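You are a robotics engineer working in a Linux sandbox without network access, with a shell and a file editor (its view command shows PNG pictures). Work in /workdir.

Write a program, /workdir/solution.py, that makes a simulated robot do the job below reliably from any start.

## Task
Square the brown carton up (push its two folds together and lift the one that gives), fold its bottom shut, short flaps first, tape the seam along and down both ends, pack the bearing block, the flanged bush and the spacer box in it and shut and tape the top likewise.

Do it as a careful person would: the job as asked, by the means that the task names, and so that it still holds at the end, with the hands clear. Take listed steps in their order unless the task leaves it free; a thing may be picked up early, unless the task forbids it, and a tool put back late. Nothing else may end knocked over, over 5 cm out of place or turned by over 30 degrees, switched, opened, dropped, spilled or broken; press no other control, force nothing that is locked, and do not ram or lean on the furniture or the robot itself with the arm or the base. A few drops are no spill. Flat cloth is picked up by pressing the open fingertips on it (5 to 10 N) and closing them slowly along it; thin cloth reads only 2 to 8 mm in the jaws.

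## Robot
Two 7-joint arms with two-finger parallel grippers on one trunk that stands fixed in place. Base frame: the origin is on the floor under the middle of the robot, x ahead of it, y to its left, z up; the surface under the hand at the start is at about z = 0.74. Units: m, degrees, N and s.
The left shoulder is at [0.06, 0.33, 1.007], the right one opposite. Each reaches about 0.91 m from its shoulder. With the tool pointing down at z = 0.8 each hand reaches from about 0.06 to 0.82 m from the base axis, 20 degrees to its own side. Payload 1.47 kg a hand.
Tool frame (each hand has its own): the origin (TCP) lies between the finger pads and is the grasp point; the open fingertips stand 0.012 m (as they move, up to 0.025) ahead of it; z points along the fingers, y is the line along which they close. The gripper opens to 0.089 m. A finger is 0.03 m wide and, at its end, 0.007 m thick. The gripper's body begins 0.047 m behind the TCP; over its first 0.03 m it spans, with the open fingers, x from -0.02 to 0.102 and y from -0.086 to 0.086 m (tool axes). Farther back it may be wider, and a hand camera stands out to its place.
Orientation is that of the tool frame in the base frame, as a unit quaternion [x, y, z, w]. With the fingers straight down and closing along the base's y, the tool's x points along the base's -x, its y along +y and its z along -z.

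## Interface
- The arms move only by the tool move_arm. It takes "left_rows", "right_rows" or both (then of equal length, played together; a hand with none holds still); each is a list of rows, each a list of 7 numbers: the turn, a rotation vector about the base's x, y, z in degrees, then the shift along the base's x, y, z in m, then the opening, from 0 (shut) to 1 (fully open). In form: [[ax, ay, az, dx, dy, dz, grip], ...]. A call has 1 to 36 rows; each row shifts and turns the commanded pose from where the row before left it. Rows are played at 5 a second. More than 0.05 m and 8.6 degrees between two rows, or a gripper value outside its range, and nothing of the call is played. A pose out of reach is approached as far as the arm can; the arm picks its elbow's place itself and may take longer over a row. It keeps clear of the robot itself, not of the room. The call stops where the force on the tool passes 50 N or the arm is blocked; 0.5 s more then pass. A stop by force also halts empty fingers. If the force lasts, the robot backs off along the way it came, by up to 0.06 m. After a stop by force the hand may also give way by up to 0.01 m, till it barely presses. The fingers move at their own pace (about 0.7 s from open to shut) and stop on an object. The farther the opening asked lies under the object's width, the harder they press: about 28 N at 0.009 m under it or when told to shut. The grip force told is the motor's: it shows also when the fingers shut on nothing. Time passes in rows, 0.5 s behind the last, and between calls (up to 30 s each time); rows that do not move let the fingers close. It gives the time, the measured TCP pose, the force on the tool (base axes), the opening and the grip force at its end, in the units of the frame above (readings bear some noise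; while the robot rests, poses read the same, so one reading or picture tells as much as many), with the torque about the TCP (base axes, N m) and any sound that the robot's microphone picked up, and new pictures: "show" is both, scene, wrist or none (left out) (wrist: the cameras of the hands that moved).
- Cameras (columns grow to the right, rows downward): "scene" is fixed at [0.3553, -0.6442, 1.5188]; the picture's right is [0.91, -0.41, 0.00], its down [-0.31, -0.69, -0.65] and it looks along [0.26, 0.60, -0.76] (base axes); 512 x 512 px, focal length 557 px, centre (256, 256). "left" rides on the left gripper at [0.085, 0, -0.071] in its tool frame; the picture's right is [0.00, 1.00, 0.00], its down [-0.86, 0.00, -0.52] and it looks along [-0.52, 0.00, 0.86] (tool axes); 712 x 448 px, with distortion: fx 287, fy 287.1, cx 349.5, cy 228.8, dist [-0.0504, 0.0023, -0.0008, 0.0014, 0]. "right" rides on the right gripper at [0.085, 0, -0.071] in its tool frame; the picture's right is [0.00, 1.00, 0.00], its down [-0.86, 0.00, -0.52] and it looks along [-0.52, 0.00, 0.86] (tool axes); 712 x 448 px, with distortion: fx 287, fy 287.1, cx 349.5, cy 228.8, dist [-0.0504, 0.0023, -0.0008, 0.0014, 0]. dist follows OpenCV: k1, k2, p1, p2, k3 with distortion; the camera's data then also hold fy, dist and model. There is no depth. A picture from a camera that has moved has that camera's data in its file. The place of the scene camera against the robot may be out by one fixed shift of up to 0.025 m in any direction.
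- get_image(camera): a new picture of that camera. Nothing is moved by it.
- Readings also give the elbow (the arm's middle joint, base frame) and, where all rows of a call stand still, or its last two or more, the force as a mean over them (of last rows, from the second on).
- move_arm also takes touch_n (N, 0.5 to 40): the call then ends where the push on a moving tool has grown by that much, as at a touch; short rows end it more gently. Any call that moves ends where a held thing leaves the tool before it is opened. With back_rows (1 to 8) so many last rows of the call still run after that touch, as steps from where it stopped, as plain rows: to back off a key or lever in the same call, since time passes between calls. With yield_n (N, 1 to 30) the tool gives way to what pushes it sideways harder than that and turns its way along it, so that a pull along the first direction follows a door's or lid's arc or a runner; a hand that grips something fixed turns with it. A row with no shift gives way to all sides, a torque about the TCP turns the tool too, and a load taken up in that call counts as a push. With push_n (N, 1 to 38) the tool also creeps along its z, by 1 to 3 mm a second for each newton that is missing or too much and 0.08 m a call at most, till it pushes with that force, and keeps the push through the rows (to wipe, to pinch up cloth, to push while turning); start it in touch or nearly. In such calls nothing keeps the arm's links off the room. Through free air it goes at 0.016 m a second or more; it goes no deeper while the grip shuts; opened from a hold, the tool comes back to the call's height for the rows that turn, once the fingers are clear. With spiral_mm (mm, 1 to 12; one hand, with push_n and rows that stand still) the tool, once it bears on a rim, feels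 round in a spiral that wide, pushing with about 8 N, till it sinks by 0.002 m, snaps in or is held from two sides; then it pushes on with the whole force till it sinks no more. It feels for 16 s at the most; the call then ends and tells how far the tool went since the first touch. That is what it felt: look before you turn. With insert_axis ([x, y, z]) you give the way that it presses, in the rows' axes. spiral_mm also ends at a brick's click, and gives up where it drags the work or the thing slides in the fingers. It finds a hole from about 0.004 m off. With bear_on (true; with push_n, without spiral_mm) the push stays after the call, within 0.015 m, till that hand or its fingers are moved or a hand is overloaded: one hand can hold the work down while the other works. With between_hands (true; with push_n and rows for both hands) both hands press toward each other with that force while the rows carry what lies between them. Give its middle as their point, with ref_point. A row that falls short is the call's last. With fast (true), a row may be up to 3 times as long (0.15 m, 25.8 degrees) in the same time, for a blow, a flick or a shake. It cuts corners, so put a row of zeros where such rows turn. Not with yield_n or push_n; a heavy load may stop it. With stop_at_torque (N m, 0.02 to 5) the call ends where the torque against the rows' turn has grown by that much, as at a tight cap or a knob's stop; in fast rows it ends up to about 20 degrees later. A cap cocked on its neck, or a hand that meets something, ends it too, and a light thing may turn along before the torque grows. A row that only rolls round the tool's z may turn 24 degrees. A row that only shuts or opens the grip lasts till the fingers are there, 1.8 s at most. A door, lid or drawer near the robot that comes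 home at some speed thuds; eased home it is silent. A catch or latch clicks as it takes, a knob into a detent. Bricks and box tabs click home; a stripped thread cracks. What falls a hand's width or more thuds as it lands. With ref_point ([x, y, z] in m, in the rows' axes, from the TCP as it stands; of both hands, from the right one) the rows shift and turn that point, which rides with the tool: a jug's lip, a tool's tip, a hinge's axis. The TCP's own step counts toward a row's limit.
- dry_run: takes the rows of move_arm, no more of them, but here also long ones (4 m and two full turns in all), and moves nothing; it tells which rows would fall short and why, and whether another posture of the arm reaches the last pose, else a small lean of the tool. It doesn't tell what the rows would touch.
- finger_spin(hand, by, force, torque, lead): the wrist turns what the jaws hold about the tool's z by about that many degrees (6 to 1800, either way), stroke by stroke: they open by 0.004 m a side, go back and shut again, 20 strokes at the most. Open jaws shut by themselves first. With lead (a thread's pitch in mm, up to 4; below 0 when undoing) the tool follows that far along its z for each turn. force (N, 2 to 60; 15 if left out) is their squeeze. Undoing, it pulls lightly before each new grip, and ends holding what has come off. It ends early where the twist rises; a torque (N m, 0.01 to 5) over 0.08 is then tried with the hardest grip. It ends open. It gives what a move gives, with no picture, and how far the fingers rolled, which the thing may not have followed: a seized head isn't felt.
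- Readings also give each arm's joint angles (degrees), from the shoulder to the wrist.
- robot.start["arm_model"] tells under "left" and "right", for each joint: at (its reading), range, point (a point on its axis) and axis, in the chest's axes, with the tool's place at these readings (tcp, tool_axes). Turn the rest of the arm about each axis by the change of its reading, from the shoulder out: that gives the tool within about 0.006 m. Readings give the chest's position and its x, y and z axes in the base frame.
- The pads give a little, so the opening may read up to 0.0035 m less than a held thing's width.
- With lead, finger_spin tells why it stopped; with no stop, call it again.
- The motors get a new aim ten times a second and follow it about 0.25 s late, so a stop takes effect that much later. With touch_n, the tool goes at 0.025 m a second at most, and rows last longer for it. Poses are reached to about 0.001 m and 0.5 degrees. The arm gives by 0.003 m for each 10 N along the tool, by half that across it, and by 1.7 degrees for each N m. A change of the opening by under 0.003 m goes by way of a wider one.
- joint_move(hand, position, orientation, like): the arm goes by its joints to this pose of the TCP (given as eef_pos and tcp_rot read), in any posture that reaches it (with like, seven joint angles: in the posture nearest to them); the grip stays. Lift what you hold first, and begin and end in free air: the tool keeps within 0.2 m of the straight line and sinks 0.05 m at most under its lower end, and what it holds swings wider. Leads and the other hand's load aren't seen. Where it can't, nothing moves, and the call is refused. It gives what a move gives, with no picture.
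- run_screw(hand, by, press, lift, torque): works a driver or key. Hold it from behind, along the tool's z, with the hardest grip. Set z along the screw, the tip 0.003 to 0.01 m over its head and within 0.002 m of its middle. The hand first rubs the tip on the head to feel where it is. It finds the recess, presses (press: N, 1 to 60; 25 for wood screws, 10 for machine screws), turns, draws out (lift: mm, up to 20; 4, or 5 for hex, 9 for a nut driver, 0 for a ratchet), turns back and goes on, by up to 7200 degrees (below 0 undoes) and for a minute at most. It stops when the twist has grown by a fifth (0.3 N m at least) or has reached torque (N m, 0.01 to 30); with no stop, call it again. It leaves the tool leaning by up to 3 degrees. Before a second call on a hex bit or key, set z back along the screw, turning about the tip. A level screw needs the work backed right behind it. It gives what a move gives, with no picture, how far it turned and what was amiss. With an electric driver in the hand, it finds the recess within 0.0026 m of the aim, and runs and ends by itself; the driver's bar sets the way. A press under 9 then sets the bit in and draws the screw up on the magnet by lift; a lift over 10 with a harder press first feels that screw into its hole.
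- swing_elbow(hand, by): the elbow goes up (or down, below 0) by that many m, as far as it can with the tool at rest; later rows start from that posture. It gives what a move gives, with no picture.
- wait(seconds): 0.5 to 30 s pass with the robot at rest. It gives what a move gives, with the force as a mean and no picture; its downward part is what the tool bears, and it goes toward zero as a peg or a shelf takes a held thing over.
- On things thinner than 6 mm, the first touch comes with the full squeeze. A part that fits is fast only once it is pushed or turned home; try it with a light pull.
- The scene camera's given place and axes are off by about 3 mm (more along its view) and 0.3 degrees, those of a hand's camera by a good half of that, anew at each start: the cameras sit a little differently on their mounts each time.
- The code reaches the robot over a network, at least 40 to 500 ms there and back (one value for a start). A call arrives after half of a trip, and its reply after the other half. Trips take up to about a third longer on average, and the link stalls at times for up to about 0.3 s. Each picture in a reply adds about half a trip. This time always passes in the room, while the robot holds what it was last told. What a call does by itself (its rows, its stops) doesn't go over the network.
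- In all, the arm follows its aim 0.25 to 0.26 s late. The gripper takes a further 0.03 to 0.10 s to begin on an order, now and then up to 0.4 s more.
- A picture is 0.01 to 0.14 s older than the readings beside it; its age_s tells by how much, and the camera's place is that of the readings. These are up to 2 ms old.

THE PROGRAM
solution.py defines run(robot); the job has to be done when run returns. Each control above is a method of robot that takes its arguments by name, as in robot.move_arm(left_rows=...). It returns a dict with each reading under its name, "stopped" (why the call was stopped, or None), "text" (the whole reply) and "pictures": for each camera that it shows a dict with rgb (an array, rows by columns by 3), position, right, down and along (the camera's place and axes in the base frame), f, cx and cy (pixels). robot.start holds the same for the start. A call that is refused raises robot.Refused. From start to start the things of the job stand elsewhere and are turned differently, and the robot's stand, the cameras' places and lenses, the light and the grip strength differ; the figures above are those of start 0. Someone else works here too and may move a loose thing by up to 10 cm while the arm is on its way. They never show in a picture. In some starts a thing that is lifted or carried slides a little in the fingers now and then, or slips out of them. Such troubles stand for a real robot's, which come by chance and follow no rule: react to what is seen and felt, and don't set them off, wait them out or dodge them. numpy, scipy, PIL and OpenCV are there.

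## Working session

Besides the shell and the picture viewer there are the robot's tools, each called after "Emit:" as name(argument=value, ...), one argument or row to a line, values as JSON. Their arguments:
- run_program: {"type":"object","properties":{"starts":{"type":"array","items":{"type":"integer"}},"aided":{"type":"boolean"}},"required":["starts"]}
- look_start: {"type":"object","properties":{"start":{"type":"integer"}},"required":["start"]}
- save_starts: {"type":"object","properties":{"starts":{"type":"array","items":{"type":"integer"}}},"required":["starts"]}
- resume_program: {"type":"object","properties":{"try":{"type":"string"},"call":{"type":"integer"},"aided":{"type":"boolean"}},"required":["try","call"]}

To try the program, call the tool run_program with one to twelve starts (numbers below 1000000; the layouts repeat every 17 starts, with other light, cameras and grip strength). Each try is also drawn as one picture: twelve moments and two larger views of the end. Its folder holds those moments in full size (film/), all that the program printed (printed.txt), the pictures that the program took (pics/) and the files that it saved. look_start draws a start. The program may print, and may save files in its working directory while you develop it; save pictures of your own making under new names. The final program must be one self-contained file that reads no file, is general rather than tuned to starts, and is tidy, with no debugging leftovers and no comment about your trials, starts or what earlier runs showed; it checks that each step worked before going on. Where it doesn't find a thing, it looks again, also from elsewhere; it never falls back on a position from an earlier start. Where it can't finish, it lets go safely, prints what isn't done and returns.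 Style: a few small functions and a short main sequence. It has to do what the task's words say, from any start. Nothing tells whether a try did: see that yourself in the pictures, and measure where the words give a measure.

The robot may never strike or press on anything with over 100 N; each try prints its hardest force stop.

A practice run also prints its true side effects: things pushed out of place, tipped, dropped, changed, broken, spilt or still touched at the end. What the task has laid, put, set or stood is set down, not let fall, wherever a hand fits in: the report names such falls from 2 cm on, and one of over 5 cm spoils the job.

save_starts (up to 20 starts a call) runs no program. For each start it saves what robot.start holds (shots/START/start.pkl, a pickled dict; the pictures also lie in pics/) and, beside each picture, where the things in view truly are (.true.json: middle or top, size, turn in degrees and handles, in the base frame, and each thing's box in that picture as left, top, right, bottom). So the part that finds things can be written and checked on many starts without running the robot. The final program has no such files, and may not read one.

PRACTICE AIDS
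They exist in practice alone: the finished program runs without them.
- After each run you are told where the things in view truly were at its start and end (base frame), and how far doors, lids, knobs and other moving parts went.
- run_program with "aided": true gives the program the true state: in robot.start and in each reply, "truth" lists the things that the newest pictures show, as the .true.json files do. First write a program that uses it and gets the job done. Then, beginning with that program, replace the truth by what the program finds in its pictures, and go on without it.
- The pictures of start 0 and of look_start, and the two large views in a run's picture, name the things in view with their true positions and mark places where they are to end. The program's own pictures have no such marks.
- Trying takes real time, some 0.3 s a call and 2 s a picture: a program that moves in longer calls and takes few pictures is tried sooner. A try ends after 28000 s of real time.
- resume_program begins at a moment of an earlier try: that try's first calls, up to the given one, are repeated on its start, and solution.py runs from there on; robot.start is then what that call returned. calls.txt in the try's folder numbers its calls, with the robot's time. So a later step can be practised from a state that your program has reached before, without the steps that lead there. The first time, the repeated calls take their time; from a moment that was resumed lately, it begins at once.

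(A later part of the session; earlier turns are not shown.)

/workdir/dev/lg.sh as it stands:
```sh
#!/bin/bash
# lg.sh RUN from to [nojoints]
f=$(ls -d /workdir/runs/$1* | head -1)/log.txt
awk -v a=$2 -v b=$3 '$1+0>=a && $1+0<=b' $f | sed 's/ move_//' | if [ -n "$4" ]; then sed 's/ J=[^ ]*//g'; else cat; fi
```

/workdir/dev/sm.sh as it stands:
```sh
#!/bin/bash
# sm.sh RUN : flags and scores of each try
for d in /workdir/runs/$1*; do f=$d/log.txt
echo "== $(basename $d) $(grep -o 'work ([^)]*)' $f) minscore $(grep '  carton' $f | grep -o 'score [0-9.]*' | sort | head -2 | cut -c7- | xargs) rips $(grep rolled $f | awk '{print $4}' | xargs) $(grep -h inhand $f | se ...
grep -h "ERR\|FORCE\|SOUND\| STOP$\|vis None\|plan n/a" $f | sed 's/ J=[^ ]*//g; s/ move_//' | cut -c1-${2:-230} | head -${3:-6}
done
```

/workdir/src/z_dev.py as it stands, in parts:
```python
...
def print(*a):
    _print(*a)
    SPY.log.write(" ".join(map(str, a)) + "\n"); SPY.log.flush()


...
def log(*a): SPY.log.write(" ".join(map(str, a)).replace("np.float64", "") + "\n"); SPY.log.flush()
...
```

```bash
cd /workdir; dev/sm.sh 043 200 3
```

```text
== 043_start12 work (0.560,0.005,0.0) minscore 0.3 0.31 rips 3 5 5 3 3 5 5 4 inhand [ 4.1 0. -6. ] 0.43 inhand [ 4.6 0. -5. ] 0.43 LIM 4
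25 t=44 make_room:550/park:541 |l p=[0.498,0.424,0.81] e=[0,0,0],0 F=[-0.2,0.0,-0.5] w=0.3/20.0 STOP row 7 (left hand): the held thing left the tool; the comman STOP
40 t=64 make_room:550/park:541 |l p=[0.499,0.425,0.813] e=[0,0,0],0 F=[0.1,-0.6,0.2] w=0.0/20.3 STOP row 6 (left hand): the held thing left the tool; the comman STOP
  see 340 spacer box true (0.560,0.067,91.0) vis None None n/a []
== 043_start13 work (0.560,0.000,0.0) minscore 0.3 0.31 rips 2 5 5 2 3 5 5 4 inhand [ -1.2 0. -14.6] 0.3 inhand [-0.6 0. -2.6] 0.23 LIM 10
38 t=75 make_room:550/park:541 |l p=[0.698,0.171,0.816] e=[0,0,0],0 F=[-0.9,1.4,0.0] w=0.1/17.0 STOP row 7 (left hand): the held thing left the tool; the comman STOP
  see 325 spacer box true (0.564,0.061,-90.0) vis None None n/a []
== 043_start14 work (0.560,0.000,0.0) minscore 0.31 0.32 rips 2 5 5 3 inhand [ 1.1 -0. 2.9] 0.37 inhand [ 2.7 0. -7.1] 0.4 inhand [ 1.6 -0. -7.2] 0.41 inhand [ 1.1 -0. -4.7] 0.38 inhand [ 0.6 0. -6.4] 0.4 inhand [ 4.8 -0. -4.9] 0.37 LIM 257
145 t=307 tape:804/pick:490 |l p=[0.491,0.029,0.946] e=[3,-2,9],1 F=[-3.9,2.2,16.6] w=45.4/3.3 |r p=[0.617,-0.576,1.002] e=[-9,24,121],6 F=[0.4,-0.6,0.6] w=88.3/0.2 ERR ERR TEXT ['right hand out of re
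388 t=857 tape:807/__init__:717 |l p=[0.492,0.027,0.872] e=[2,-2,9],0 F=[-5.8,2.0,18.5] w=46.3/4.9 |r p=[0.674,-0.155,1.023] e=[-35,-95,34],24 F=[0.3,-1.1,-4.8] w=22.1/21.9 ERR LIM ERR TEXT ['right ha
391 t=860 tape:807/__init__:717 |l p=[0.492,0.026,0.871] e=[2,-2,9],0 F=[-5.7,2.3,18.7] w=46.3/3.7 |r p=[0.675,-0.148,1.02] e=[-33,-87,31],22 F=[-0.1,0.2,-4.1] w=22.1/22.3 ERR LIM ERR TEXT ['right han
== 043_start18 work (0.594,0.000,0.0) minscore 0.31 0.32 rips 2 5 5 3 3 5 5 4 inhand [ 2. 0. -0.3] 0.38 inhand [ 0.2 -0. 0.4] 0.36 LIM 5
  see 312 spacer box true (0.602,0.064,-91.0) vis None None n/a [0.19, 0.11]
== 043_start20 work (0.560,0.000,0.0) minscore 0.28 0.29 rips 3 5 5 3 3 5 5 4 inhand [ 1.9 -0. -20.1] 0.42 inhand [ 3.4 0. -14.1] 0.41 LIM 9
  see 314 spacer box true (0.564,0.059,90.0) vis None None n/a []
== 043_start21 work (0.560,0.000,0.0) minscore 0.32 0.32 rips 2 5 5 3 3 5 5 4 inhand [ 3.7 0. -5.8] 0.4 inhand [ 1.4 -0. -5.5] 0.38 LIM 3
  see 311 spacer box true (0.565,0.061,-90.0) vis None None n/a [0.12, 0.1]
== 043_start22 work (0.560,0.000,0.0) minscore 0.29 0.29 rips 3 5 5 3 4 4 5 4 inhand [ 5.9 -0. -7.1] 0.37 inhand [ 5.8 -0. -8.2] 0.37 LIM 0
  see 314 spacer box true (0.568,0.065,-93.0) vis None None n/a [0.13, 0.1]
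== 043_start23 work (0.593,0.000,0.0) minscore 0.31 0.32 rips 2 5 5 3 3 5 5 3 inhand [1.3 0. 1.7] 0.38 inhand [-0.7 -0. -1.7] 0.4 LIM 5
163 t=335 tape:807/__init__:717 |l p=[0.529,0.029,0.949] e=[0,0,0],0 F=[-3.4,1.1,8.3] w=44.6/2.6 |r p=[0.691,-0.317,0.988] e=[0,0,0],0 F=[0.4,0.1,0.1] w=0.0/18.2 STOP row 11 (right hand): the held thi
  see 354 spacer box true (0.598,0.062,90.0) vis None None n/a []
== 043_start26 work (0.560,0.039,0.0) minscore 0.3 0.32 rips 2 5 5 3 3 5 5 4 5 5 3 5 6 4 5 5 2 inhand [ 1.3 -0. -4.5] 0.42 inhand [ 2.7 -0. -3. ] 0.4 inhand [ 3.2 -0. -1. ] 0.4 inhand [ 2.1 0. -2. ] 0.4 inhand [ 4. 0. -7.1] 0.39 LIM 59
  see 312 spacer box true (0.557,0.099,90.0) vis None None n/a []
402 t=873 roll:1031/roll:746 |l p=[0.6,0.08,0.863] e=[0,-1,9],0 F=[-3.1,0.5,14.7] w=89.4/0.7 |r p=[0.325,0.121,0.999] e=[-5,2,13],0 F=[-0.5,1.0,-3.9] w=22.1/28.2 ERR ERR TEXT ["right hand out of reach
405 t=875 roll:1031/roll:746 |l p=[0.6,0.08,0.863] e=[0,-1,9],0 F=[-2.9,0.6,15.2] w=89.4/1.0 |r p=[0.325,0.121,0.999] e=[-5,2,13],0 F=[-0.2,0.4,-3.9] w=22.1/27.5 ERR ERR TEXT ["right hand out of reach
== 043_start27 work (0.523,0.000,0.0) minscore 0.29 0.31 rips 2 5 5 3 3 5 5 4 inhand [ 3.8 0. -4. ] 0.41 inhand [ 3.3 0. -2.5] 0.42 LIM 1
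  see 289 bearing block true (0.521,-0.057,90.0) vis None None n/a []
  see 311 spacer box true (0.518,0.060,-89.0) vis None None n/a []
== 043_start29 work (0.560,0.007,0.0) minscore 0.32 0.33 rips 3 5 5 3 3 5 5 4 inhand [ 2.4 -0. -2. ] 0.4 inhand [ 3.2 0. -2. ] 0.4 LIM 2
  see 5 flanged bush true (0.506,0.264,0.0) vis None None n/a []
  see 7 flanged bush true (0.506,0.264,0.0) vis None None n/a []
209 t=448 carry:629 |l p=[0.564,0.204,0.972] e=[4,4,5],0 F=[-0.2,-0.1,0.5] w=22.5/0.0 |r p=[0.56,-0.187,0.966] e=[0,-1,-1],0 F=[0.9,-0.3,-1.4] w=22.5/0.1 ERR TEXT ["left joints allow a turn about the 
== 043_start32 work (0.490,0.000,0.0) minscore 0.28 0.28 rips 3 6 5 3 3 5 5 4 inhand [ 6. -0. -12.5] 0.38 inhand [ 2.5 -0. -4.9] 0.37 LIM 32
162 t=359 tape:806 |l p=[0.431,0.035,0.948] e=[0,0,0],0 F=[-0.8,0.1,5.9] w=43.6/0.0 |r p=[0.513,-0.498,0.826] e=[0,0,0],0 F=[1.1,1.0,0.0] w=0.2/15.5 STOP row 16 (right hand): the held thing left the t
168 t=370 see_carton:470 |l p=[0.433,0.073,1.098] e=[-11,-137,-10],108 F=[-0.2,0.0,-0.4] w=88.9/0.0 |r p=[0.503,-0.452,1.057] e=[58,-242,-52],44 F=[0.6,0.0,-0.5] w=88.8/0.0 ERR ERR LIM ERR TEXT ['righ
  see 310 flanged bush true (0.493,0.002,0.0) vis None None n/a [0.32, 0.24, 0.12]
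```

```bash
cd /workdir && grep -n "S19" runs/043_start14/log.txt; awk '/S19/{f=1} f' runs/043_start14/log.txt | sed 's/ J=[^ ]*//g; s/ move_//' | cut -c1-250 | head -84 | sed 's/|l p=[^ ]* e=[^ ]* /|l /'
```

```text
433:S19 tape the top call 375 t=825
S19 tape the top call 375 t=825
376 t=832 tape:800 |l F=[0.5,-0.6,0.4] w=88.7/0.0
377 t=834 tape:801 |l F=[1.5,-0.6,8.2] w=90.7/2.5
378 t=835 tape:802 |l F=[-1.2,-2.3,6.9] w=54.0/9.1
379 t=837 tape:803/bear_down:782 |l F=[-4.1,0.6,13.4] w=45.6/2.5
380 t=838 tape:803/bear_down:782 |l F=[-8.2,1.7,19.1] w=46.5/4.8
381 t=842 tape:804/pick:490 |l F=[-8.0,1.8,19.1] w=46.5/4.4 |r p=[0.505,-0.514,0.883] e=[-1,0,2],0 F=[0.4,-0.2,-0.9] w=88.8/0.0
382 t=843 pick:491/locate:449 |l F=[-7.4,1.4,18.4] w=46.5/4.9 |r p=[0.505,-0.514,0.883] e=[0,0,2],0 F=[0.2,0.0,-0.1] w=88.8/0.2
383 t=843 get_i pick:491/locate:449
  see 383 tape gun true (0.600,-0.504,-11.0) vis (0.602,-0.504,-11.1) None [1.6,0.5,-0.1] [0.55, 0.17, 0.16]
384 t=847 tape:804/pick:496 |l F=[-7.4,0.4,17.2] w=46.5/4.1 |r p=[0.505,-0.513,0.821] e=[-1,0,0],0 F=[-0.2,-0.2,-0.6] w=47.9/0.1
385 t=849 tape:804/pick:497 |l F=[-7.3,1.8,17.5] w=46.5/4.7 |r p=[0.504,-0.514,0.771] e=[-2,-1,0],0 F=[0.5,-0.3,0.1] w=47.9/0.1
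386 t=851 tape:804/pick:498 |l F=[-6.9,1.2,18.2] w=46.5/5.2 |r p=[0.504,-0.514,0.771] e=[-2,-2,0],0 F=[-0.1,0.0,0.2] w=22.1/22.0
387 t=853 tape:806 |l F=[-7.2,1.5,18.0] w=46.5/3.7 |r p=[0.506,-0.512,0.826] e=[0,1,0],0 F=[0.0,-0.2,-3.1] w=22.1/21.8
388 t=857 tape:807/__init__:717 |l F=[-5.8,2.0,18.5] w=46.3/4.9 |r p=[0.674,-0.155,1.023] e=[-35,-95,34],24 F=[0.3,-1.1,-4.8] w=22.1/21.9 ERR LIM ERR TEXT ['right hand out of reach, approached as far as the arm can:
389 t=858 wait tape:807/__init__:717 |l F=[-6.0,1.8,18.2] w=46.3/4.6 |r p=[0.673,-0.155,1.023] e=[0,0,0],0 F=[-0.0,0.1,-3.8] w=22.1/22.3 LIM
390 t=859 tape:807/__init__:717 |l F=[-6.1,1.9,18.5] w=46.3/4.9 |r p=[0.673,-0.155,1.023] e=[0,0,0],0 F=[-0.1,0.1,-3.9] w=22.1/22.1 LIM
391 t=860 tape:807/__init__:717 |l F=[-5.7,2.3,18.7] w=46.3/3.7 |r p=[0.675,-0.148,1.02] e=[-33,-87,31],22 F=[-0.1,0.2,-4.1] w=22.1/22.3 ERR LIM ERR TEXT ['right hand out of reach, approached as far as the arm can: 
392 t=862 wait tape:807/__init__:717 |l F=[-6.1,1.6,18.3] w=46.3/4.2 |r p=[0.675,-0.148,1.02] e=[0,0,0],0 F=[0.1,-0.0,-3.9] w=22.1/21.5 LIM
393 t=862 tape:807/__init__:717 |l F=[-6.2,1.8,18.1] w=46.3/4.8 |r p=[0.675,-0.148,1.02] e=[0,0,0],0 F=[-0.1,0.1,-4.4] w=22.1/21.9 LIM
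394 t=863 tape:807/__init__:719 |l F=[-6.3,1.6,18.6] w=46.3/4.1 |r p=[0.675,-0.148,1.02] e=[0,0,0],0 F=[0.1,-0.0,-4.1] w=22.1/21.9 LIM
395 t=863 get_i tape:807/__init__:719
  inhand [ 2.7  0.  -7.1] [ 2.7 -0.5  0.8] 0.4
396 t=865 roll:1031/roll:746 |l F=[-6.8,2.0,18.8] w=46.3/4.1 |r p=[0.674,-0.132,1.015] e=[-15,-82,23],18 F=[0.2,-1.0,-3.7] w=22.1/21.9 ERR LIM ERR TEXT ['right hand out of reach, approached as far as the arm can: ro
397 t=866 wait roll:1031/roll:746 |l F=[-5.9,1.5,18.3] w=46.3/4.4 |r p=[0.674,-0.132,1.015] e=[0,0,0],0 F=[-0.4,-0.1,-4.3] w=22.1/21.8 LIM
398 t=867 roll:1031/roll:746 |l F=[-6.0,1.7,18.5] w=46.3/4.4 |r p=[0.674,-0.132,1.015] e=[0,0,0],0 F=[0.0,-0.2,-3.8] w=22.1/21.7 LIM
399 t=868 roll:1031/roll:746 |l F=[-5.1,1.3,17.7] w=46.3/3.8 |r p=[0.673,-0.118,1.01] e=[-8,-72,18],15 F=[0.2,1.1,-5.1] w=22.1/21.7 ERR LIM ERR TEXT ['right hand out of reach, approached as far as the arm can: row 3
400 t=870 wait roll:1031/roll:746 |l F=[-5.9,1.8,18.4] w=46.3/4.0 |r p=[0.673,-0.118,1.011] e=[0,0,0],0 F=[-0.2,0.2,-4.1] w=22.1/21.4 LIM
401 t=870 roll:1031/roll:746 |l F=[-5.5,1.4,18.1] w=46.3/4.5 |r p=[0.673,-0.118,1.011] e=[0,0,0],0 F=[-0.1,-0.1,-4.1] w=22.1/21.7 LIM
402 t=872 roll:1031/roll:746 |l F=[-6.2,1.8,19.4] w=46.3/4.0 |r p=[0.67,-0.103,1.007] e=[-3,-60,14],12 F=[0.4,-0.5,-4.1] w=22.1/21.9 ERR LIM ERR TEXT ['right hand out of reach, approached as far as the arm can: row 
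403 t=873 wait roll:1031/roll:746 |l F=[-5.5,1.6,18.2] w=46.3/4.2 |r p=[0.671,-0.103,1.007] e=[0,0,0],0 F=[0.1,-0.0,-3.9] w=22.1/21.8 LIM
404 t=874 roll:1031/roll:746 |l F=[-5.4,1.3,18.5] w=46.3/3.8 |r p=[0.671,-0.103,1.007] e=[0,0,0],0 F=[0.1,0.1,-4.3] w=22.1/21.9 LIM
405 t=875 roll:1031/roll:746 |l F=[-5.1,1.8,18.6] w=46.3/4.3 |r p=[0.667,-0.083,1.0] e=[2,-43,7],8 F=[-0.3,-0.3,-2.9] w=22.1/21.3 ERR LIM ERR TEXT ['right hand out of reach, approached as far as the arm can: row 4 (
406 t=876 wait roll:1031/roll:746 |l F=[-5.5,1.2,18.4] w=46.3/3.9 |r p=[0.667,-0.083,1.0] e=[0,0,0],0 F=[-0.1,-0.1,-4.2] w=22.1/21.9 LIM
407 t=877 roll:1031/roll:746 |l F=[-5.4,1.7,18.1] w=46.3/4.2 |r p=[0.667,-0.083,1.0] e=[0,0,0],0 F=[0.1,0.3,-3.9] w=22.1/21.7 LIM
408 t=879 roll:1031/roll:746 |l F=[-6.3,1.6,18.3] w=46.3/4.3 |r p=[0.667,-0.066,0.997] e=[11,-30,5],7 F=[5.5,-3.5,-4.2] w=22.6/21.6 ERR LIM ERR TEXT ['right hand out of reach, approached as far as the arm can: row 4
409 t=880 wait roll:1031/roll:746 |l F=[-5.8,1.3,18.4] w=46.3/4.6 |r p=[0.667,-0.066,0.997] e=[0,0,0],0 F=[5.6,-2.8,-4.4] w=22.6/21.3 LIM
410 t=881 roll:1031/roll:746 |l F=[-5.5,1.8,18.4] w=46.3/4.3 |r p=[0.667,-0.066,0.997] e=[0,0,0],0 F=[5.5,-2.3,-4.4] w=22.6/21.8 LIM
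411 t=882 roll:1031/roll:746 |l F=[-5.9,2.4,18.6] w=46.3/4.5 |r p=[0.663,-0.058,0.996] e=[6,-21,-13],5 F=[6.9,-2.9,-3.6] w=25.1/22.1 ERR LIM ERR TEXT ['right hand out of reach, approached as far as the arm can: row 
412 t=883 wait roll:1031/roll:746 |l F=[-5.6,1.5,18.4] w=46.3/4.3 |r p=[0.663,-0.058,0.996] e=[0,0,0],0 F=[6.4,-2.3,-3.2] w=25.1/22.2 LIM
413 t=884 roll:1031/roll:746 |l F=[-5.7,1.4,18.3] w=46.3/4.6 |r p=[0.663,-0.058,0.996] e=[0,0,0],0 F=[6.5,-2.3,-3.6] w=25.1/21.9 LIM
414 t=885 roll:1031/roll:746 |l F=[-5.2,1.7,17.9] w=46.3/4.5 |r p=[0.66,-0.053,0.996] e=[3,-16,-13],4 F=[7.3,-3.1,-3.8] w=27.4/21.9 ERR LIM ERR TEXT ['right hand out of reach, approached as far as the arm can: row 2
415 t=886 wait roll:1031/roll:746 |l F=[-5.3,1.9,18.5] w=46.3/4.3 |r p=[0.66,-0.053,0.996] e=[0,0,0],0 F=[7.4,-2.4,-4.1] w=27.4/21.3 LIM
416 t=887 roll:1031/roll:746 |l F=[-5.6,1.6,18.2] w=46.3/4.0 |r p=[0.66,-0.053,0.996] e=[0,0,0],0 F=[6.9,-2.5,-3.8] w=27.4/21.6 LIM
417 t=888 roll:1031/roll:746 |l F=[-5.8,2.0,17.6] w=46.3/4.5 |r p=[0.657,-0.048,0.997] e=[0,-11,-13],3 F=[7.9,-4.0,-3.6] w=29.7/21.9 ERR LIM ERR TEXT ['right hand out of reach, approached as far as the arm can: row 
418 t=889 wait roll:1031/roll:746 |l F=[-5.8,1.8,18.4] w=46.3/4.3 |r p=[0.657,-0.048,0.997] e=[0,0,0],0 F=[8.4,-3.2,-3.9] w=29.7/22.4 LIM
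419 t=890 roll:1031/roll:746 |l F=[-5.7,1.5,18.3] w=46.3/4.2 |r p=[0.657,-0.048,0.997] e=[0,0,0],0 F=[8.3,-3.0,-3.9] w=29.7/22.3 LIM
420 t=891 roll:1031/roll:746 |l F=[-5.7,2.4,18.5] w=46.3/4.2 |r p=[0.657,-0.048,0.997] e=[0,-11,-13],3 F=[7.6,-3.5,-4.2] w=30.0/21.5 ERR LIM ERR TEXT ['right hand out of reach, approached as far as the arm can: row 
421 t=892 wait roll:1031/roll:746 |l F=[-5.7,1.6,18.5] w=46.3/4.3 |r p=[0.657,-0.048,0.997] e=[0,0,0],0 F=[8.6,-3.8,-4.0] w=30.0/21.4 LIM
422 t=893 roll:1031/roll:746 |l F=[-6.0,1.3,18.1] w=46.3/4.0 |r p=[0.657,-0.048,0.997] e=[0,0,0],0 F=[8.6,-3.7,-3.7] w=30.0/21.5 LIM
423 t=894 roll:1031/roll:746 |l F=[-6.8,0.6,18.1] w=46.3/4.7 |r p=[0.656,-0.047,0.997] e=[-1,-11,-12],2 F=[9.0,-4.2,-5.3] w=30.6/21.6 ERR LIM ERR TEXT ['right hand out of reach, approached as far as the arm can: row
424 t=895 wait roll:1031/roll:746 |l F=[-5.5,1.6,18.6] w=46.3/4.9 |r p=[0.656,-0.047,0.997] e=[0,0,0],0 F=[8.6,-3.6,-4.8] w=30.6/21.7 LIM
425 t=896 roll:1031/roll:746 |l F=[-5.6,2.0,18.5] w=46.3/3.9 |r p=[0.656,-0.047,0.998] e=[0,0,0],0 F=[8.7,-3.6,-4.9] w=30.6/21.9 LIM
426 t=897 roll:1031/roll:746 |l F=[-5.8,1.7,17.8] w=46.5/4.7 |r p=[0.656,-0.046,0.998] e=[-8,-7,-12],2 F=[8.7,-5.2,-5.2] w=30.6/21.8 LIM ERR TEXT ['right hand out of reach, approached as far as the arm can: row 1 (r
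427 t=898 wait roll:1031/roll:746 |l F=[-5.7,2.0,18.6] w=46.5/4.2 |r p=[0.656,-0.046,0.998] e=[0,0,0],0 F=[8.9,-4.1,-4.8] w=30.6/22.3 LIM
428 t=899 roll:1031/roll:746 |l F=[-5.7,1.7,18.4] w=46.5/4.4 |r p=[0.656,-0.046,0.998] e=[0,0,0],0 F=[8.9,-4.0,-4.4] w=30.6/22.1 LIM
429 t=900 roll:1031/roll:746 |l F=[-6.7,2.6,18.4] w=46.5/4.0 |r p=[0.656,-0.046,0.998] e=[-15,-4,-11],2 F=[8.4,-4.0,-4.2] w=30.6/21.8 ERR LIM ERR TEXT ['right hand out of reach, approached as far as the arm can: row
430 t=901 wait roll:1031/roll:746 |l F=[-6.2,1.5,18.5] w=46.5/3.6 |r p=[0.656,-0.046,0.999] e=[0,0,0],0 F=[8.8,-3.5,-4.1] w=30.6/21.6 LIM
431 t=902 roll:1031/roll:746 |l F=[-5.8,1.7,18.4] w=46.5/4.3 |r p=[0.656,-0.046,0.999] e=[0,0,0],0 F=[8.9,-3.7,-3.7] w=30.6/22.4 LIM
432 t=903 roll:1031/roll:746 |l F=[-6.2,2.4,18.3] w=46.5/4.1 |r p=[0.656,-0.046,0.999] e=[-22,-1,-10],2 F=[8.9,-4.0,-4.5] w=30.7/21.9 ERR LIM ERR TEXT ['right hand out of reach, approached as far as the arm can: row
433 t=904 wait roll:1031/roll:746 |l F=[-5.8,1.5,18.8] w=46.5/4.8 |r p=[0.656,-0.046,0.999] e=[0,0,0],0 F=[8.8,-3.3,-4.9] w=30.7/21.8 LIM
434 t=905 roll:1031/roll:746 |l F=[-6.0,1.7,18.4] w=46.5/4.5 |r p=[0.656,-0.046,1.0] e=[0,0,0],0 F=[8.3,-3.6,-5.0] w=30.7/21.7 LIM
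435 t=906 roll:1031/roll:746 |l F=[-6.0,1.5,17.4] w=45.6/4.3 |r p=[0.656,-0.047,1.0] e=[-27,0,-10],2 F=[8.5,-3.2,-4.3] w=30.7/21.7 ERR LIM ERR TEXT ['right hand out of reach, approached as far as the arm can: row 1 
436 t=907 wait roll:1031/roll:746 |l F=[-5.6,1.6,18.3] w=46.4/4.1 |r p=[0.656,-0.047,1.0] e=[0,0,0],0 F=[8.4,-3.2,-4.1] w=30.7/21.8 LIM
437 t=908 roll:1031/roll:746 |l F=[-6.0,1.6,18.6] w=46.4/4.5 |r p=[0.656,-0.047,1.0] e=[0,0,0],0 F=[8.1,-3.4,-4.1] w=30.7/21.6 LIM
438 t=909 roll:1031/roll:746 |l F=[-5.9,1.1,18.9] w=46.4/4.4 |r p=[0.657,-0.047,1.0] e=[-32,3,-10],2 F=[7.6,-2.8,-4.3] w=30.7/21.6 ERR LIM ERR TEXT ['right hand out of reach, approached as far as the arm can: row 1 
439 t=910 wait roll:1031/roll:746 |l F=[-6.0,1.5,18.4] w=46.4/4.2 |r p=[0.657,-0.047,1.0] e=[0,0,0],0 F=[7.8,-2.7,-4.5] w=30.7/21.9 LIM
440 t=911 roll:1031/roll:746 |l F=[-5.9,1.5,18.8] w=46.4/4.3 |r p=[0.657,-0.047,1.0] e=[0,0,0],0 F=[7.5,-2.7,-4.8] w=30.7/22.1 LIM
441 t=912 roll:1031/roll:746 |l F=[-5.8,1.4,17.9] w=46.0/3.9 |r p=[0.657,-0.047,1.0] e=[-36,4,-10],2 F=[7.3,-2.3,-4.8] w=30.7/21.9 ERR LIM ERR TEXT ['right hand out of reach, approached as far as the arm can: row 1 
442 t=913 wait roll:1031/roll:746 |l F=[-5.9,1.6,18.6] w=46.1/4.5 |r p=[0.657,-0.047,1.0] e=[0,0,0],0 F=[7.5,-2.5,-4.2] w=30.7/22.3 LIM
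443 t=914 roll:1031/roll:746 |l F=[-5.8,1.5,18.7] w=46.1/4.9 |r p=[0.657,-0.047,1.0] e=[0,0,0],0 F=[7.2,-2.1,-4.1] w=30.7/22.1 LIM
444 t=914 roll:1031/roll:746 |l F=[-6.7,1.3,18.4] w=46.1/4.5 |r p=[0.657,-0.047,1.0] e=[-39,5,-9],2 F=[6.3,-2.6,-4.0] w=30.7/21.3 ERR LIM ERR TEXT ['right hand out of reach, approached as far as the arm can: row 1 (
445 t=916 wait roll:1031/roll:746 |l F=[-5.8,1.6,18.3] w=46.1/4.5 |r p=[0.657,-0.047,1.0] e=[0,0,0],0 F=[7.1,-2.5,-4.5] w=30.7/21.5 LIM
446 t=916 roll:1031/roll:746 |l F=[-5.4,1.5,18.4] w=46.1/4.1 |r p=[0.657,-0.047,1.0] e=[0,0,0],0 F=[6.9,-2.3,-4.4] w=30.7/22.7 LIM
TROUBLE 446 tape the top Trouble('the roller does not bear on the carton') ['tape:808', 'roll:1031']
447 t=918 let_go:881 |l F=[-5.8,1.5,18.2] w=46.1/3.9 |r p=[0.657,-0.047,1.0] e=[0,0,0],0 F=[6.8,-2.2,-4.5] w=30.7/21.9 LIM
448 t=918 let_go:882 |l F=[-6.2,2.0,18.5] w=46.1/4.5 |r p=[0.655,-0.048,1.009] e=[-2,-1,-91],0 F=[6.1,-3.2,-3.7] w=30.7/22.1 ERR LIM ERR TEXT ['right hand out of reach, approached as far as the arm can: row 1 (row 1
449 t=920 wait let_go:882 |l F=[-5.4,1.7,18.5] w=46.1/4.3 |r p=[0.656,-0.048,1.009] e=[0,0,0],0 F=[6.0,-2.2,-3.6] w=30.7/21.3 LIM
450 t=920 let_go:882 |l F=[-5.8,1.5,18.4] w=46.1/4.7 |r p=[0.656,-0.048,1.009] e=[0,0,0],0 F=[6.0,-2.1,-3.8] w=30.7/22.0 LIM
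451 t=925 let_go:885 |l F=[-5.2,0.9,17.8] w=46.1/4.2 |r p=[0.5,-0.51,1.049] e=[-6,3,-2],3 F=[0.1,0.4,-3.9] w=21.8/22.5
452 t=927 let_go:886/set_down:204 |l F=[-4.8,1.6,18.2] w=46.1/3.1 |r p=[0.501,-0.509,0.831] e=[-6,3,0],3 F=[-0.3,-0.1,-3.9] w=21.8/21.9
453 t=930 let_go:886/set_down:205 |l F=[-3.0,0.9,5.5] w=44.3/0.9 |r p=[0.501,-0.511,0.786] e=[0,0,0],0 F=[-0.7,-0.1,-4.9] w=21.8/22.4 STOP row 13 (right hand): the force on the tool changed by as mu
454 t=932 wait let_go:886/set_down:205 |l F=[-2.8,0.8,6.6] w=44.3/1.0
455 t=933 let_go:886/set_down:205 |l F=[-6.3,-0.2,23.4] w=46.9/4.9
```

```bash
cd /workdir && python3 - <<'E'
import glob,re
for f in sorted(glob.glob('runs/043*/log.txt')):
    print('==',f[5:16])
    prev=None
    L=open(f).read().split('\n')
    for i,l in enumerate(L):
        m=re.search(r'^(\d+) .*?(tape:806|__init__:717|tape:804/pick:498).*\|r p=(\S+) e=(\S+) .*J=(\[\S+\])(.*)',l)
        if m and 'wait' not in l and m[2]!='tape:806' and (m[2]!=prev):
            print(m[1],m[2][-3:],m[3] if '498' in m[2] else '',m[5],m[6][:8],end=' | ' if '498' in m[2] else '\n'); prev=m[2]
E
grep -h "^388 \|^145 " runs/043_start14/log.txt | sed 's/.*|r//' ; grep -h "^402 " runs/043_start26/log.txt | sed 's/.*|l//'
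```

```text
== 043_start12
177 498 [0.677,-0.439,0.772] [-9,36,-3,109,106,22,-128]  | 179 717  [50,38,-57,78,77,72,95] 
402 498 [0.678,-0.442,0.772] [-9,36,-3,109,107,22,-128]  | 404 717  [51,38,-52,86,80,65,87] 
== 043_start13
159 498 [0.591,-0.527,0.773] [2,30,-20,120,144,17,-141]  | 161 717  [52,36,-57,80,76,70,95] 
386 498 [0.587,-0.533,0.77] [-1,30,-19,121,141,19,-141]  | 388 717  [49,36,-49,88,77,62,87] 
== 043_start14
156 498 [0.507,-0.512,0.768] [4,20,-26,138,150,24,-152]  | 158 717  [55,40,-64,80,82,75,94] 
386 498 [0.504,-0.514,0.771] [98,-49,-121,152,20,-46,-58]  | 388 717  [175,-65,-99,25,127,-78,-62]  ERR LIM
478 498 [0.505,-0.517,0.774] [98,-49,-120,151,22,-46,-59]  | 480 717  [172,-68,-81,32,111,-80,-54]  ERR LIM
543 498 [0.5,-0.513,0.771] [100,-50,-120,152,23,-50,-57]  | 545 717  [175,-69,-77,28,106,-82,-55]  ERR LIM
634 498 [0.502,-0.518,0.772] [102,-42,-128,153,11,-44,-46]  | 636 717  [176,-63,-108,26,136,-76,-61]  ERR LIM
700 498 [0.501,-0.512,0.769] [98,-49,-121,152,21,-48,-57]  | 702 717  [172,-69,-79,34,109,-80,-53]  ERR LIM
== 043_start18
147 498 [0.75,-0.516,0.769] [-8,51,-16,86,87,38,-110]  | 149 717  [41,41,-49,69,75,71,99] 
376 498 [0.75,-0.514,0.771] [-8,51,-16,87,88,38,-110]  | 378 717  [41,43,-45,75,78,66,91] 
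== 043_start20
150 498 [0.659,-0.541,0.77] [-14,38,-3,104,132,11,-137]  | 152 717  [48,34,-51,79,72,68,96] 
375 498 [0.654,-0.545,0.77] [-15,37,-3,105,131,11,-137]  | 377 717  [45,35,-43,87,74,61,88] 
== 043_start21
147 498 [0.606,-0.499,0.772] [4,30,-19,119,147,16,-143]  | 149 717  [50,38,-56,78,76,72,95] 
372 498 [0.61,-0.503,0.774] [2,31,-18,118,144,16,-142]  | 374 717  [50,36,-50,87,78,64,87] 
== 043_start22
150 498 [0.584,-0.434,0.772] [8,25,-20,129,128,27,-140]  | 152 717  [52,39,-61,78,79,74,94] 
375 498 [0.588,-0.44,0.772] [7,26,-21,128,126,27,-139]  | 377 717  [52,40,-55,86,82,68,86] 
== 043_start23
161 498 [0.632,-0.581,0.771] [-5,39,-26,110,105,38,-123]  | 163 717  [50,23,-58,105,46,42,40]  STOP ro
187 498 [0.665,-0.363,0.769] [65,71,-60,114,60,12,26]  | 189 717  [42,44,-53,67,78,75,97] 
416 498 [0.637,-0.579,0.771] [-5,39,-26,110,105,38,-123]  | 418 717  [38,41,-39,75,74,64,90] 
== 043_start26
147 498 [0.504,-0.375,0.772] [22,33,-33,158,-18,-54,20]  | 149 717  [55,42,-63,76,82,73,97] 
373 498 [0.503,-0.374,0.771] [23,33,-33,158,-17,-55,21]  | 375 717  [56,44,-58,83,85,68,89] 
458 498 [0.506,-0.376,0.772] [21,32,-32,158,-17,-54,20]  | 460 717  [98,31,-87,135,64,22,22]  STOP ro
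484 498 [0.534,-0.354,0.771] [31,32,-13,146,48,-39,4]  | 486 717  [55,42,-56,84,83,66,89] 
574 498 [0.504,-0.374,0.77] [-136,-48,124,156,-28,-61,45]  | 576 717  [-133,-38,138,83,75,60,90] 
707 498 [0.499,-0.375,0.771] [18,32,-28,159,-14,-55,17]  | 709 717  [51,46,-57,78,85,71,88] 
== 043_start27
150 498 [0.478,-0.593,0.771] [-11,29,-37,128,89,58,-142]  | 152 717  [-9,16,27,98,38,42,109] 
373 498 [0.478,-0.592,0.771] [-10,29,-38,128,89,58,-142]  | 375 717  [-1,18,20,106,48,33,99] 
== 043_start29
155 498 [0.677,-0.438,0.771] [-9,36,-2,109,106,22,-128]  | 157 717  [50,38,-57,77,77,72,96] 
376 498 [0.679,-0.438,0.77] [-9,36,-3,109,107,22,-128]  | 378 717  [51,38,-52,86,80,66,87] 
== 043_start32
161 498 [0.513,-0.501,0.771] [0,25,-34,133,93,52,-142]  | 189 717  [86,28,-85,106,77,62,94] 
416 498 [0.527,-0.507,0.77] [-2,28,-34,128,89,55,-141]  | 418 717  [-28,49,72,77,152,-43,-26] 
 p=[0.617,-0.576,1.002] e=[-9,24,121],6 F=[0.4,-0.6,0.6] w=88.3/0.2 J=[-37,62,-13,23,50,120,-112] ERR ERR TEXT ['right hand out of reach, approached as far as the arm can: row 15 (row 15: the arm is stretched; short by 0.027 m and 6.0 degrees)', "right joints allow a turn about the tool's z of: [290.0, -60.0]"]
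 p=[0.674,-0.155,1.023] e=[-35,-95,34],24 F=[0.3,-1.1,-4.8] w=22.1/21.9 J=[175,-65,-99,25,127,-78,-62] ERR LIM ERR TEXT ['right hand out of reach, approached as far as the arm can: row 15 (row 15: joint 1 at its end (1 is at the shoulder); short by 0.02 m and 4.0 degrees)', "right joints allow a turn about the tool's z of: [230.0, -120.0]"]
 p=[0.6,0.08,0.863] e=[0,-1,9],0 F=[-3.1,0.5,14.7] w=89.4/0.7 J=[-139,-41,142,89,59,79,53] |r p=[0.325,0.121,0.999] e=[-5,2,13],0 F=[-0.5,1.0,-3.9] w=22.1/28.2 J=[158,49,-84,134,103,-6,79] ERR ERR TEXT ["right hand out of reach, approached as far as the arm can: row 11 (row 11: the arm would meet the robot's body; short by 0.004 m and 0.0 degrees)", "right joints allow a turn about the tool's z of: [30.0, 0.0]"]
```

```bash
cd /workdir && grep "see .* tape gun" runs/043_start14/log.txt | head -5; dev/lg.sh 043_start14 143 156 | sed 's/|l.*|r/|r/' | cut -c1-170; echo; grep "see .* tape gun" runs/043_start32/log.txt; dev/lg.sh 043_start32 160 172 | cut -c1-300;  dev/lg.sh 043_start32 455 470 | sed 's/|l.*|r/|r/' | cut -c1-220
```

```text
  see 5 tape gun true (0.598,-0.505,-11.0) vis (0.601,-0.507,88.7) None [2.9,-1.8,-80.3] [0.39, 0.21, 0.21]
  see 150 tape gun true (0.598,-0.505,-11.0) vis (0.600,-0.506,-10.7) None [1.3,-0.5,0.3] [0.52, 0.23, 0.16]
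  see 153 tape gun true (0.598,-0.505,-11.0) vis (0.601,-0.505,-11.1) None [2.4,0.0,-0.1] [0.54, 0.17, 0.16]
  see 383 tape gun true (0.600,-0.504,-11.0) vis (0.602,-0.504,-11.1) None [1.6,0.5,-0.1] [0.55, 0.17, 0.16]
  see 475 tape gun true (0.600,-0.511,-12.0) vis (0.602,-0.511,-11.9) None [2.2,0.4,0.1] [0.54, 0.17, 0.17]
143 t=302 tape:802 |l p=[0.491,0.03,0.947] e=[3,-1,5],0 F=[0.2,1.3,7.9] w=44.6/1.4 J=[-50,-31,85,133,50,28,160]
144 t=303 tape:803/bear_down:782 |l p=[0.491,0.029,0.946] e=[3,-2,9],0 F=[-4.1,2.0,16.0] w=45.4/3.0 J=[-50,-31,85,133,50,27,159]
145 t=307 tape:804/pick:490 |r p=[0.617,-0.576,1.002] e=[-9,24,121],6 F=[0.4,-0.6,0.6] w=88.3/0.2 J=[-37,62,-13,23,50,120,-112] ERR ERR TEXT ['right hand out of reach, ap
146 t=308 wait tape:804/pick:490 |l p=[0.491,0.029,0.946] e=[0,0,0],0 F=[-3.7,1.9,15.5] w=45.4/2.9 J=[-50,-31,85,133,50,27,159]
147 t=309 tape:804/pick:490 |l p=[0.491,0.029,0.946] e=[3,-2,9],1 F=[-3.4,2.0,15.5] w=45.4/3.6 J=[-50,-31,85,133,50,27,159]
148 t=311 tape:804/pick:490 |r p=[0.626,-0.596,0.879] e=[0,4,-2],0 F=[0.1,-0.5,0.4] w=88.3/0.0 J=[-38,75,-11,20,47,113,-124]
149 t=312 pick:491/locate:449 |r p=[0.626,-0.596,0.879] e=[0,4,-2],0 F=[-0.2,-0.1,-0.2] w=88.3/0.2 J=[-38,75,-11,20,47,113,-124]
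150 t=312 get_i pick:491/locate:449
151 t=319 tape:804/pick:490 |r p=[0.505,-0.514,0.878] e=[0,2,-3],0 F=[-0.4,-0.5,-0.2] w=88.3/0.0 J=[4,1,-22,139,128,6,-133]
152 t=320 pick:491/locate:449 |r p=[0.504,-0.513,0.879] e=[0,2,-2],0 F=[0.2,0.3,0.2] w=88.3/0.0 J=[4,0,-22,139,128,6,-133]
153 t=320 get_i pick:491/locate:449
154 t=323 tape:804/pick:496 |r p=[0.506,-0.512,0.818] e=[1,2,-3],0 F=[0.8,1.2,-0.5] w=48.2/0.1 J=[4,11,-24,138,144,16,-148]
155 t=325 tape:804/pick:497 |r p=[0.506,-0.512,0.767] e=[1,2,-4],0 F=[0.1,1.0,-0.8] w=48.2/0.0 J=[4,20,-26,138,150,24,-152]
156 t=327 tape:804/pick:498 |r p=[0.507,-0.512,0.768] e=[1,2,-3],0 F=[0.4,0.4,1.7] w=21.8/22.3 J=[4,20,-26,138,150,24,-152]

  see 5 tape gun true (0.570,-0.427,32.0) vis (0.576,-0.430,32.4) None [3.5,-6.1,0.4] [0.46, 0.24, 0.23]
  see 158 tape gun true (0.570,-0.427,32.0) vis (0.576,-0.428,32.1) None [4.5,-4.3,0.1] [0.53, 0.2, 0.15]
  see 181 tape gun true (0.595,-0.499,5.0) vis (0.600,-0.502,4.6) None [5.1,-3.5,-0.4] [0.47, 0.18, 0.16]
  see 184 tape gun true (0.595,-0.499,5.0) vis (0.599,-0.503,5.1) None [3.8,-4.0,0.1] [0.52, 0.17, 0.15]
  see 413 tape gun true (0.579,-0.431,36.0) vis (0.584,-0.431,36.5) None [4.2,-3.7,0.5] [0.51, 0.26, 0.21]
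  see 485 tape gun true (0.644,-0.513,28.0) vis None None n/a [0.29, 0.27, 0.13]
  see 488 tape gun true (0.644,-0.513,28.0) vis None None n/a [0.34, 0.25, 0.2]
  see 491 tape gun true (0.644,-0.513,28.0) vis (0.645,-0.501,27.1) None [6.7,9.4,-0.9] [0.43, 0.42, 0.14]
  see 501 tape gun true (0.672,-0.571,9.0) vis None None n/a [0.21, 0.18, 0.13]
  see 504 tape gun true (0.672,-0.571,9.0) vis (0.681,-0.611,7.3) None [2.4,-40.8,-1.7] [0.37, 0.26, 0.17]
  see 509 tape gun true (0.657,-0.515,26.0) vis (0.675,-0.549,25.7) None [2.0,-38.6,-0.3] [0.39, 0.37, 0.12]
  see 514 tape gun true (0.624,-0.466,44.0) vis (0.652,-0.493,43.3) None [1.9,-39.3,-0.7] [0.4, 0.38, 0.09]
  see 519 tape gun true (0.577,-0.428,62.0) vis (0.612,-0.445,61.3) None [1.8,-39.5,-0.7] [0.39, 0.39, 0.11]
  see 524 tape gun true (0.525,-0.408,79.0) vis (0.564,-0.413,78.5) None [1.8,-39.1,-0.5] [0.38, 0.37, 0.14]
  see 553 tape gun true (0.451,-0.388,96.0) vis None None n/a [0.3, 0.3, 0.17]
  see 556 tape gun true (0.451,-0.388,96.0) vis (0.517,-0.618,-83.8) None [-235.0,-41.6,0.2] [0.35, 0.34, 0.17]
160 t=353 tape:804/pick:497 |l p=[0.431,0.035,0.945] e=[3,-2,8],1 F=[-1.0,-0.3,16.7] w=45.3/2.7 J=[-34,-43,73,142,67,36,142] |r p=[0.513,-0.501,0.771] e=[0,-1,0],0 F=[0.1,-0.6,-0.1] w=47.9/0.1 J=[-1,25,-34,133,93,52,-142]
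161 t=355 tape:804/pick:498 |l p=[0.431,0.035,0.945] e=[3,-2,8],1 F=[-0.1,-0.9,17.0] w=45.3/2.9 J=[-34,-43,73,142,67,36,142] |r p=[0.513,-0.501,0.771] e=[0,0,0],0 F=[0.2,0.3,0.2] w=21.9/21.8 J=[0,25,-34,133,93,52,-142]
162 t=359 tape:806 |l p=[0.431,0.035,0.948] e=[0,0,0],0 F=[-0.8,0.1,5.9] w=43.6/0.0 J=[-34,-43,72,142,67,37,143] |r p=[0.513,-0.498,0.826] e=[0,0,0],0 F=[1.1,1.0,0.0] w=0.2/15.5 J=[41,19,-56,134,165,7,-144] STOP row 16 (right hand): the held thing left the tool; the comm STOP
163 t=360 wait tape:806 |l p=[0.431,0.035,0.948] e=[0,0,0],0 F=[-2.0,0.7,6.8] w=43.6/0.3 J=[-34,-43,72,142,67,37,143]
164 t=361 let_go:881 |l p=[0.431,0.035,0.948] e=[0,0,0],0 F=[-1.7,0.7,6.5] w=43.6/0.8 J=[-34,-43,72,142,67,37,143] |r p=[0.512,-0.5,0.826] e=[0,0,0],0 F=[0.0,-0.0,-0.0] w=26.8/0.1 J=[41,19,-56,134,165,8,-144]
165 t=365 let_go:882 |l p=[0.432,0.035,0.948] e=[0,0,0],0 F=[-1.8,1.0,6.0] w=43.6/0.1 J=[-34,-43,72,142,67,37,142] |r p=[0.511,-0.5,1.046] e=[-1,0,0],0 F=[0.0,0.5,-0.2] w=26.8/0.1 J=[134,7,-152,114,172,-30,-164] LIM
166 t=366 let_go:881 |l p=[0.432,0.035,0.948] e=[0,0,0],0 F=[-1.4,0.5,6.6] w=43.6/0.4 J=[-34,-43,72,142,67,37,142]
167 t=368 let_go:882 |l p=[0.43,0.036,1.096] e=[-2,1,-4],0 F=[0.5,0.2,-0.5] w=44.6/0.2 J=[-32,-48,53,127,50,59,153]
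168 t=370 see_carton:470 |l p=[0.433,0.073,1.098] e=[-11,-137,-10],108 F=[-0.2,0.0,-0.4] w=88.9/0.0 J=[-24,-44,44,132,48,55,119] |r p=[0.503,-0.452,1.057] e=[58,-242,-52],44 F=[0.6,0.0,-0.5] w=88.8/0.0 J=[158,8,-171,112,176,-37,-166] ERR ERR LIM ERR TEXT ['right hand out of reach, approached as far 
169 t=371 wait see_carton:470
170 t=375 joint see_carton:472 |l p=[0.445,0.21,1.108] e=[0,0,0],0 F=[-0.3,0.6,0.9] w=88.9/0.1 J=[5,-39,-1,142,39,50,-5]
171 t=379 joint see_carton:472 |r p=[0.445,-0.21,1.108] e=[0,0,0],0 F=[-0.8,-0.4,-0.2] w=88.8/0.1 J=[-2,-39,4,142,43,53,-8]
172 t=380 see_carton:473 |l p=[0.445,0.21,1.108] e=[0,0,0],0 F=[-0.2,-0.0,-0.1] w=88.9/0.0 J=[5,-39,-1,142,39,50,-5] |r p=[0.445,-0.21,1.108] e=[0,0,-1],0 F=[0.0,-0.2,0.2] w=88.8/0.1 J=[-1,-39,4,142,43,53,-8]
455 t=1049 wait tape:815/set_down:204 |r p=[0.511,-0.474,1.044] e=[0,0,0],0 F=[0.0,-0.2,-4.0] w=22.1/21.5 J=[-70,99,140,105,96,-95,-176] LIM
456 t=1050 tape:815/set_down:204 |r p=[0.511,-0.474,1.043] e=[0,0,0],0 F=[-0.5,-0.3,-4.2] w=22.1/22.2 J=[-70,99,140,105,96,-95,-176] LIM
457 t=1052 tape:815/set_down:205 |r p=[0.511,-0.474,1.026] e=[-7,15,108],3 F=[-0.1,0.5,-3.7] w=22.1/21.9 J=[-71,102,139,108,95,-95,-176] ERR LIM ERR TEXT ['right hand out of reach, approached as far as the arm can: row 5
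458 t=1054 wait tape:815/set_down:205 |r p=[0.511,-0.474,1.026] e=[0,0,0],0 F=[0.3,-0.0,-4.1] w=22.1/21.9 J=[-71,102,139,108,95,-95,-176] LIM
459 t=1055 tape:815/set_down:205 |r p=[0.511,-0.474,1.026] e=[0,0,0],0 F=[-0.0,0.2,-4.3] w=22.1/21.8 J=[-71,102,139,108,95,-95,-176] LIM
460 t=1056 let_go:881 |r p=[0.511,-0.474,1.026] e=[0,0,0],0 F=[-0.2,0.1,-4.0] w=22.1/22.4 J=[-71,102,139,108,95,-95,-176] LIM
461 t=1058 let_go:882 |r p=[0.511,-0.472,1.102] e=[0,2,1],1 F=[0.0,0.9,-4.2] w=22.1/22.1 J=[-69,89,142,97,101,-95,-175] LIM
462 t=1058 let_go:885 |r p=[0.511,-0.472,1.101] e=[-16,35,50],7 F=[0.0,0.0,-3.8] w=22.1/22.0 J=[-69,89,142,97,101,-95,-175] ERR LIM ERR TEXT ['right hand out of reach, approached as far as the arm can: row 1 (row 1: join
463 t=1060 wait let_go:885 |r p=[0.511,-0.472,1.101] e=[0,0,0],0 F=[-0.1,-0.1,-4.1] w=22.1/21.5 J=[-69,89,142,97,101,-95,-175] LIM
464 t=1061 let_go:885 |r p=[0.511,-0.472,1.101] e=[0,0,0],0 F=[0.1,0.1,-4.0] w=22.1/21.9 J=[-69,89,142,97,101,-95,-175] LIM
465 t=1062 let_go:886/set_down:204 |r p=[0.511,-0.474,1.074] e=[-16,34,243],7 F=[-0.3,-0.7,-3.6] w=22.1/21.8 J=[-70,94,141,101,99,-95,-175] ERR LIM ERR TEXT ['right hand out of reach, approached as far as the arm can: ro
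466 t=1064 wait let_go:886/set_down:204 |r p=[0.511,-0.474,1.074] e=[0,0,0],0 F=[0.0,0.1,-4.0] w=22.1/21.9 J=[-70,93,141,101,99,-95,-175] LIM
467 t=1065 let_go:886/set_down:204 |r p=[0.511,-0.474,1.074] e=[0,0,0],0 F=[-0.2,0.3,-4.0] w=22.1/21.8 J=[-70,93,141,101,99,-95,-175] LIM
468 t=1067 let_go:886/set_down:205 |r p=[0.511,-0.476,1.046] e=[-7,12,99],3 F=[0.0,-0.1,-4.5] w=22.1/21.8 J=[-72,98,139,106,96,-94,-175] ERR LIM ERR TEXT ['right hand out of reach, approached as far as the arm can: row 8
469 t=1068 wait let_go:886/set_down:205 |r p=[0.511,-0.476,1.046] e=[0,0,0],0 F=[-0.1,-0.1,-4.2] w=22.1/21.9 J=[-72,98,139,106,96,-94,-175] LIM
470 t=1070 let_go:886/set_down:205 |r p=[0.511,-0.476,1.046] e=[0,0,0],0 F=[-0.0,-0.1,-4.0] w=22.1/22.3 J=[-72,98,139,106,96,-94,-175] LIM
```

```bash
cd /workdir && cat src/k.py; ls dev; ls runs/043_start32
```

```text
import sys, pickle, numpy as np
from off import *
def rodr(a,t):
    K=np.array([[0,-a[2],a[1]],[a[2],0,-a[0]],[-a[1],a[0],0]])
    return np.eye(3)+np.sin(t)*K+(1-np.cos(t))*K@K
class Kin:
    def __init__(s,m,chest=(0,0,1.007)):
        s.q0=np.radians(m['at']); s.lim=np.radians(m['range']); s.P=np.array(m['point'])+chest; s.A=np.array([np.array(a)/norm(a) for a in m['axis']])
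        s.T=pose(np.array(m['tcp'])+chest,np.array(m['tool_axes']).T)
    def fk(s,q):
        R=np.eye(3);t=np.zeros(3);P=[];A=[]
        for i in range(7):
            p=R@s.P[i]+t;a=R@s.A[i];P.append(p);A.append(a)
            Q=rodr(a,q[i]-s.q0[i]);R=Q@R;t=Q@(t-p)+p
        return pose(t,R)@s.T,np.array(P),np.array(A)
S=pickle.load(open('/workdir/shots/0/start.pkl','rb'))
K={h:Kin(S['arm_model'][h]) for h in SIDE}
def ik(h,T,q,iters=60,centre=0.0):
    k=K[h]; q=np.array(q,float); mid=k.lim.mean(1); half=(k.lim[:,1]-k.lim[:,0])/2
    for i in range(iters):
        F,P,A=k.fk(q); d=step(F,T); e=np.r_[np.radians(d[:3])*0.3,d[3:]]
        J=np.r_[A.T*0.3,np.cross(A,F[:3,3]-P).T]
        Jp=J.T@np.linalg.inv(J@J.T+1e-4*np.eye(6))
        dq=Jp@e
        if centre and i<iters-8: dq+=(np.eye(7)-Jp@J)@(-centre*((q-mid)/half)**5)
        m=np.abs(dq).max()
        if m>0.4: dq*=0.4/m
        q=np.clip(q+dq,k.lim[:,0],k.lim[:,1])
        if not centre and np.linalg.norm(e)<1e-5: break
    return q,np.linalg.norm(e)
def near(h,T,like,centre=0,tag=''):
    q,e=ik(h,T,np.radians(like),80,centre); F,P,A=K[h].fk(q)
    print(tag,h,np.round(np.degrees(q)).astype(int).tolist(),'err %.3f'%e,'elbow',P[3].round(2),'wrist',P[5].round(2)); return np.degrees(q)
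c1.py
e1.py
e10.py
e11.py
e12.py
e12a.py
e12b.py
e12c.py
e12d.py
e12e.py
e12f.py
e13.py
e14.py
e2.py
e3.py
e4.py
e5.py
e6.py
e7.py
e8.py
e9.py
kin.py
lg.sh
lib.py
mk.sh
mont.py
p.sh
plan.py
sm.sh
util.py
calls.txt
film
film.png
log.txt
looks.pkl
pics
printed.txt
solution.py
states.pkl
```

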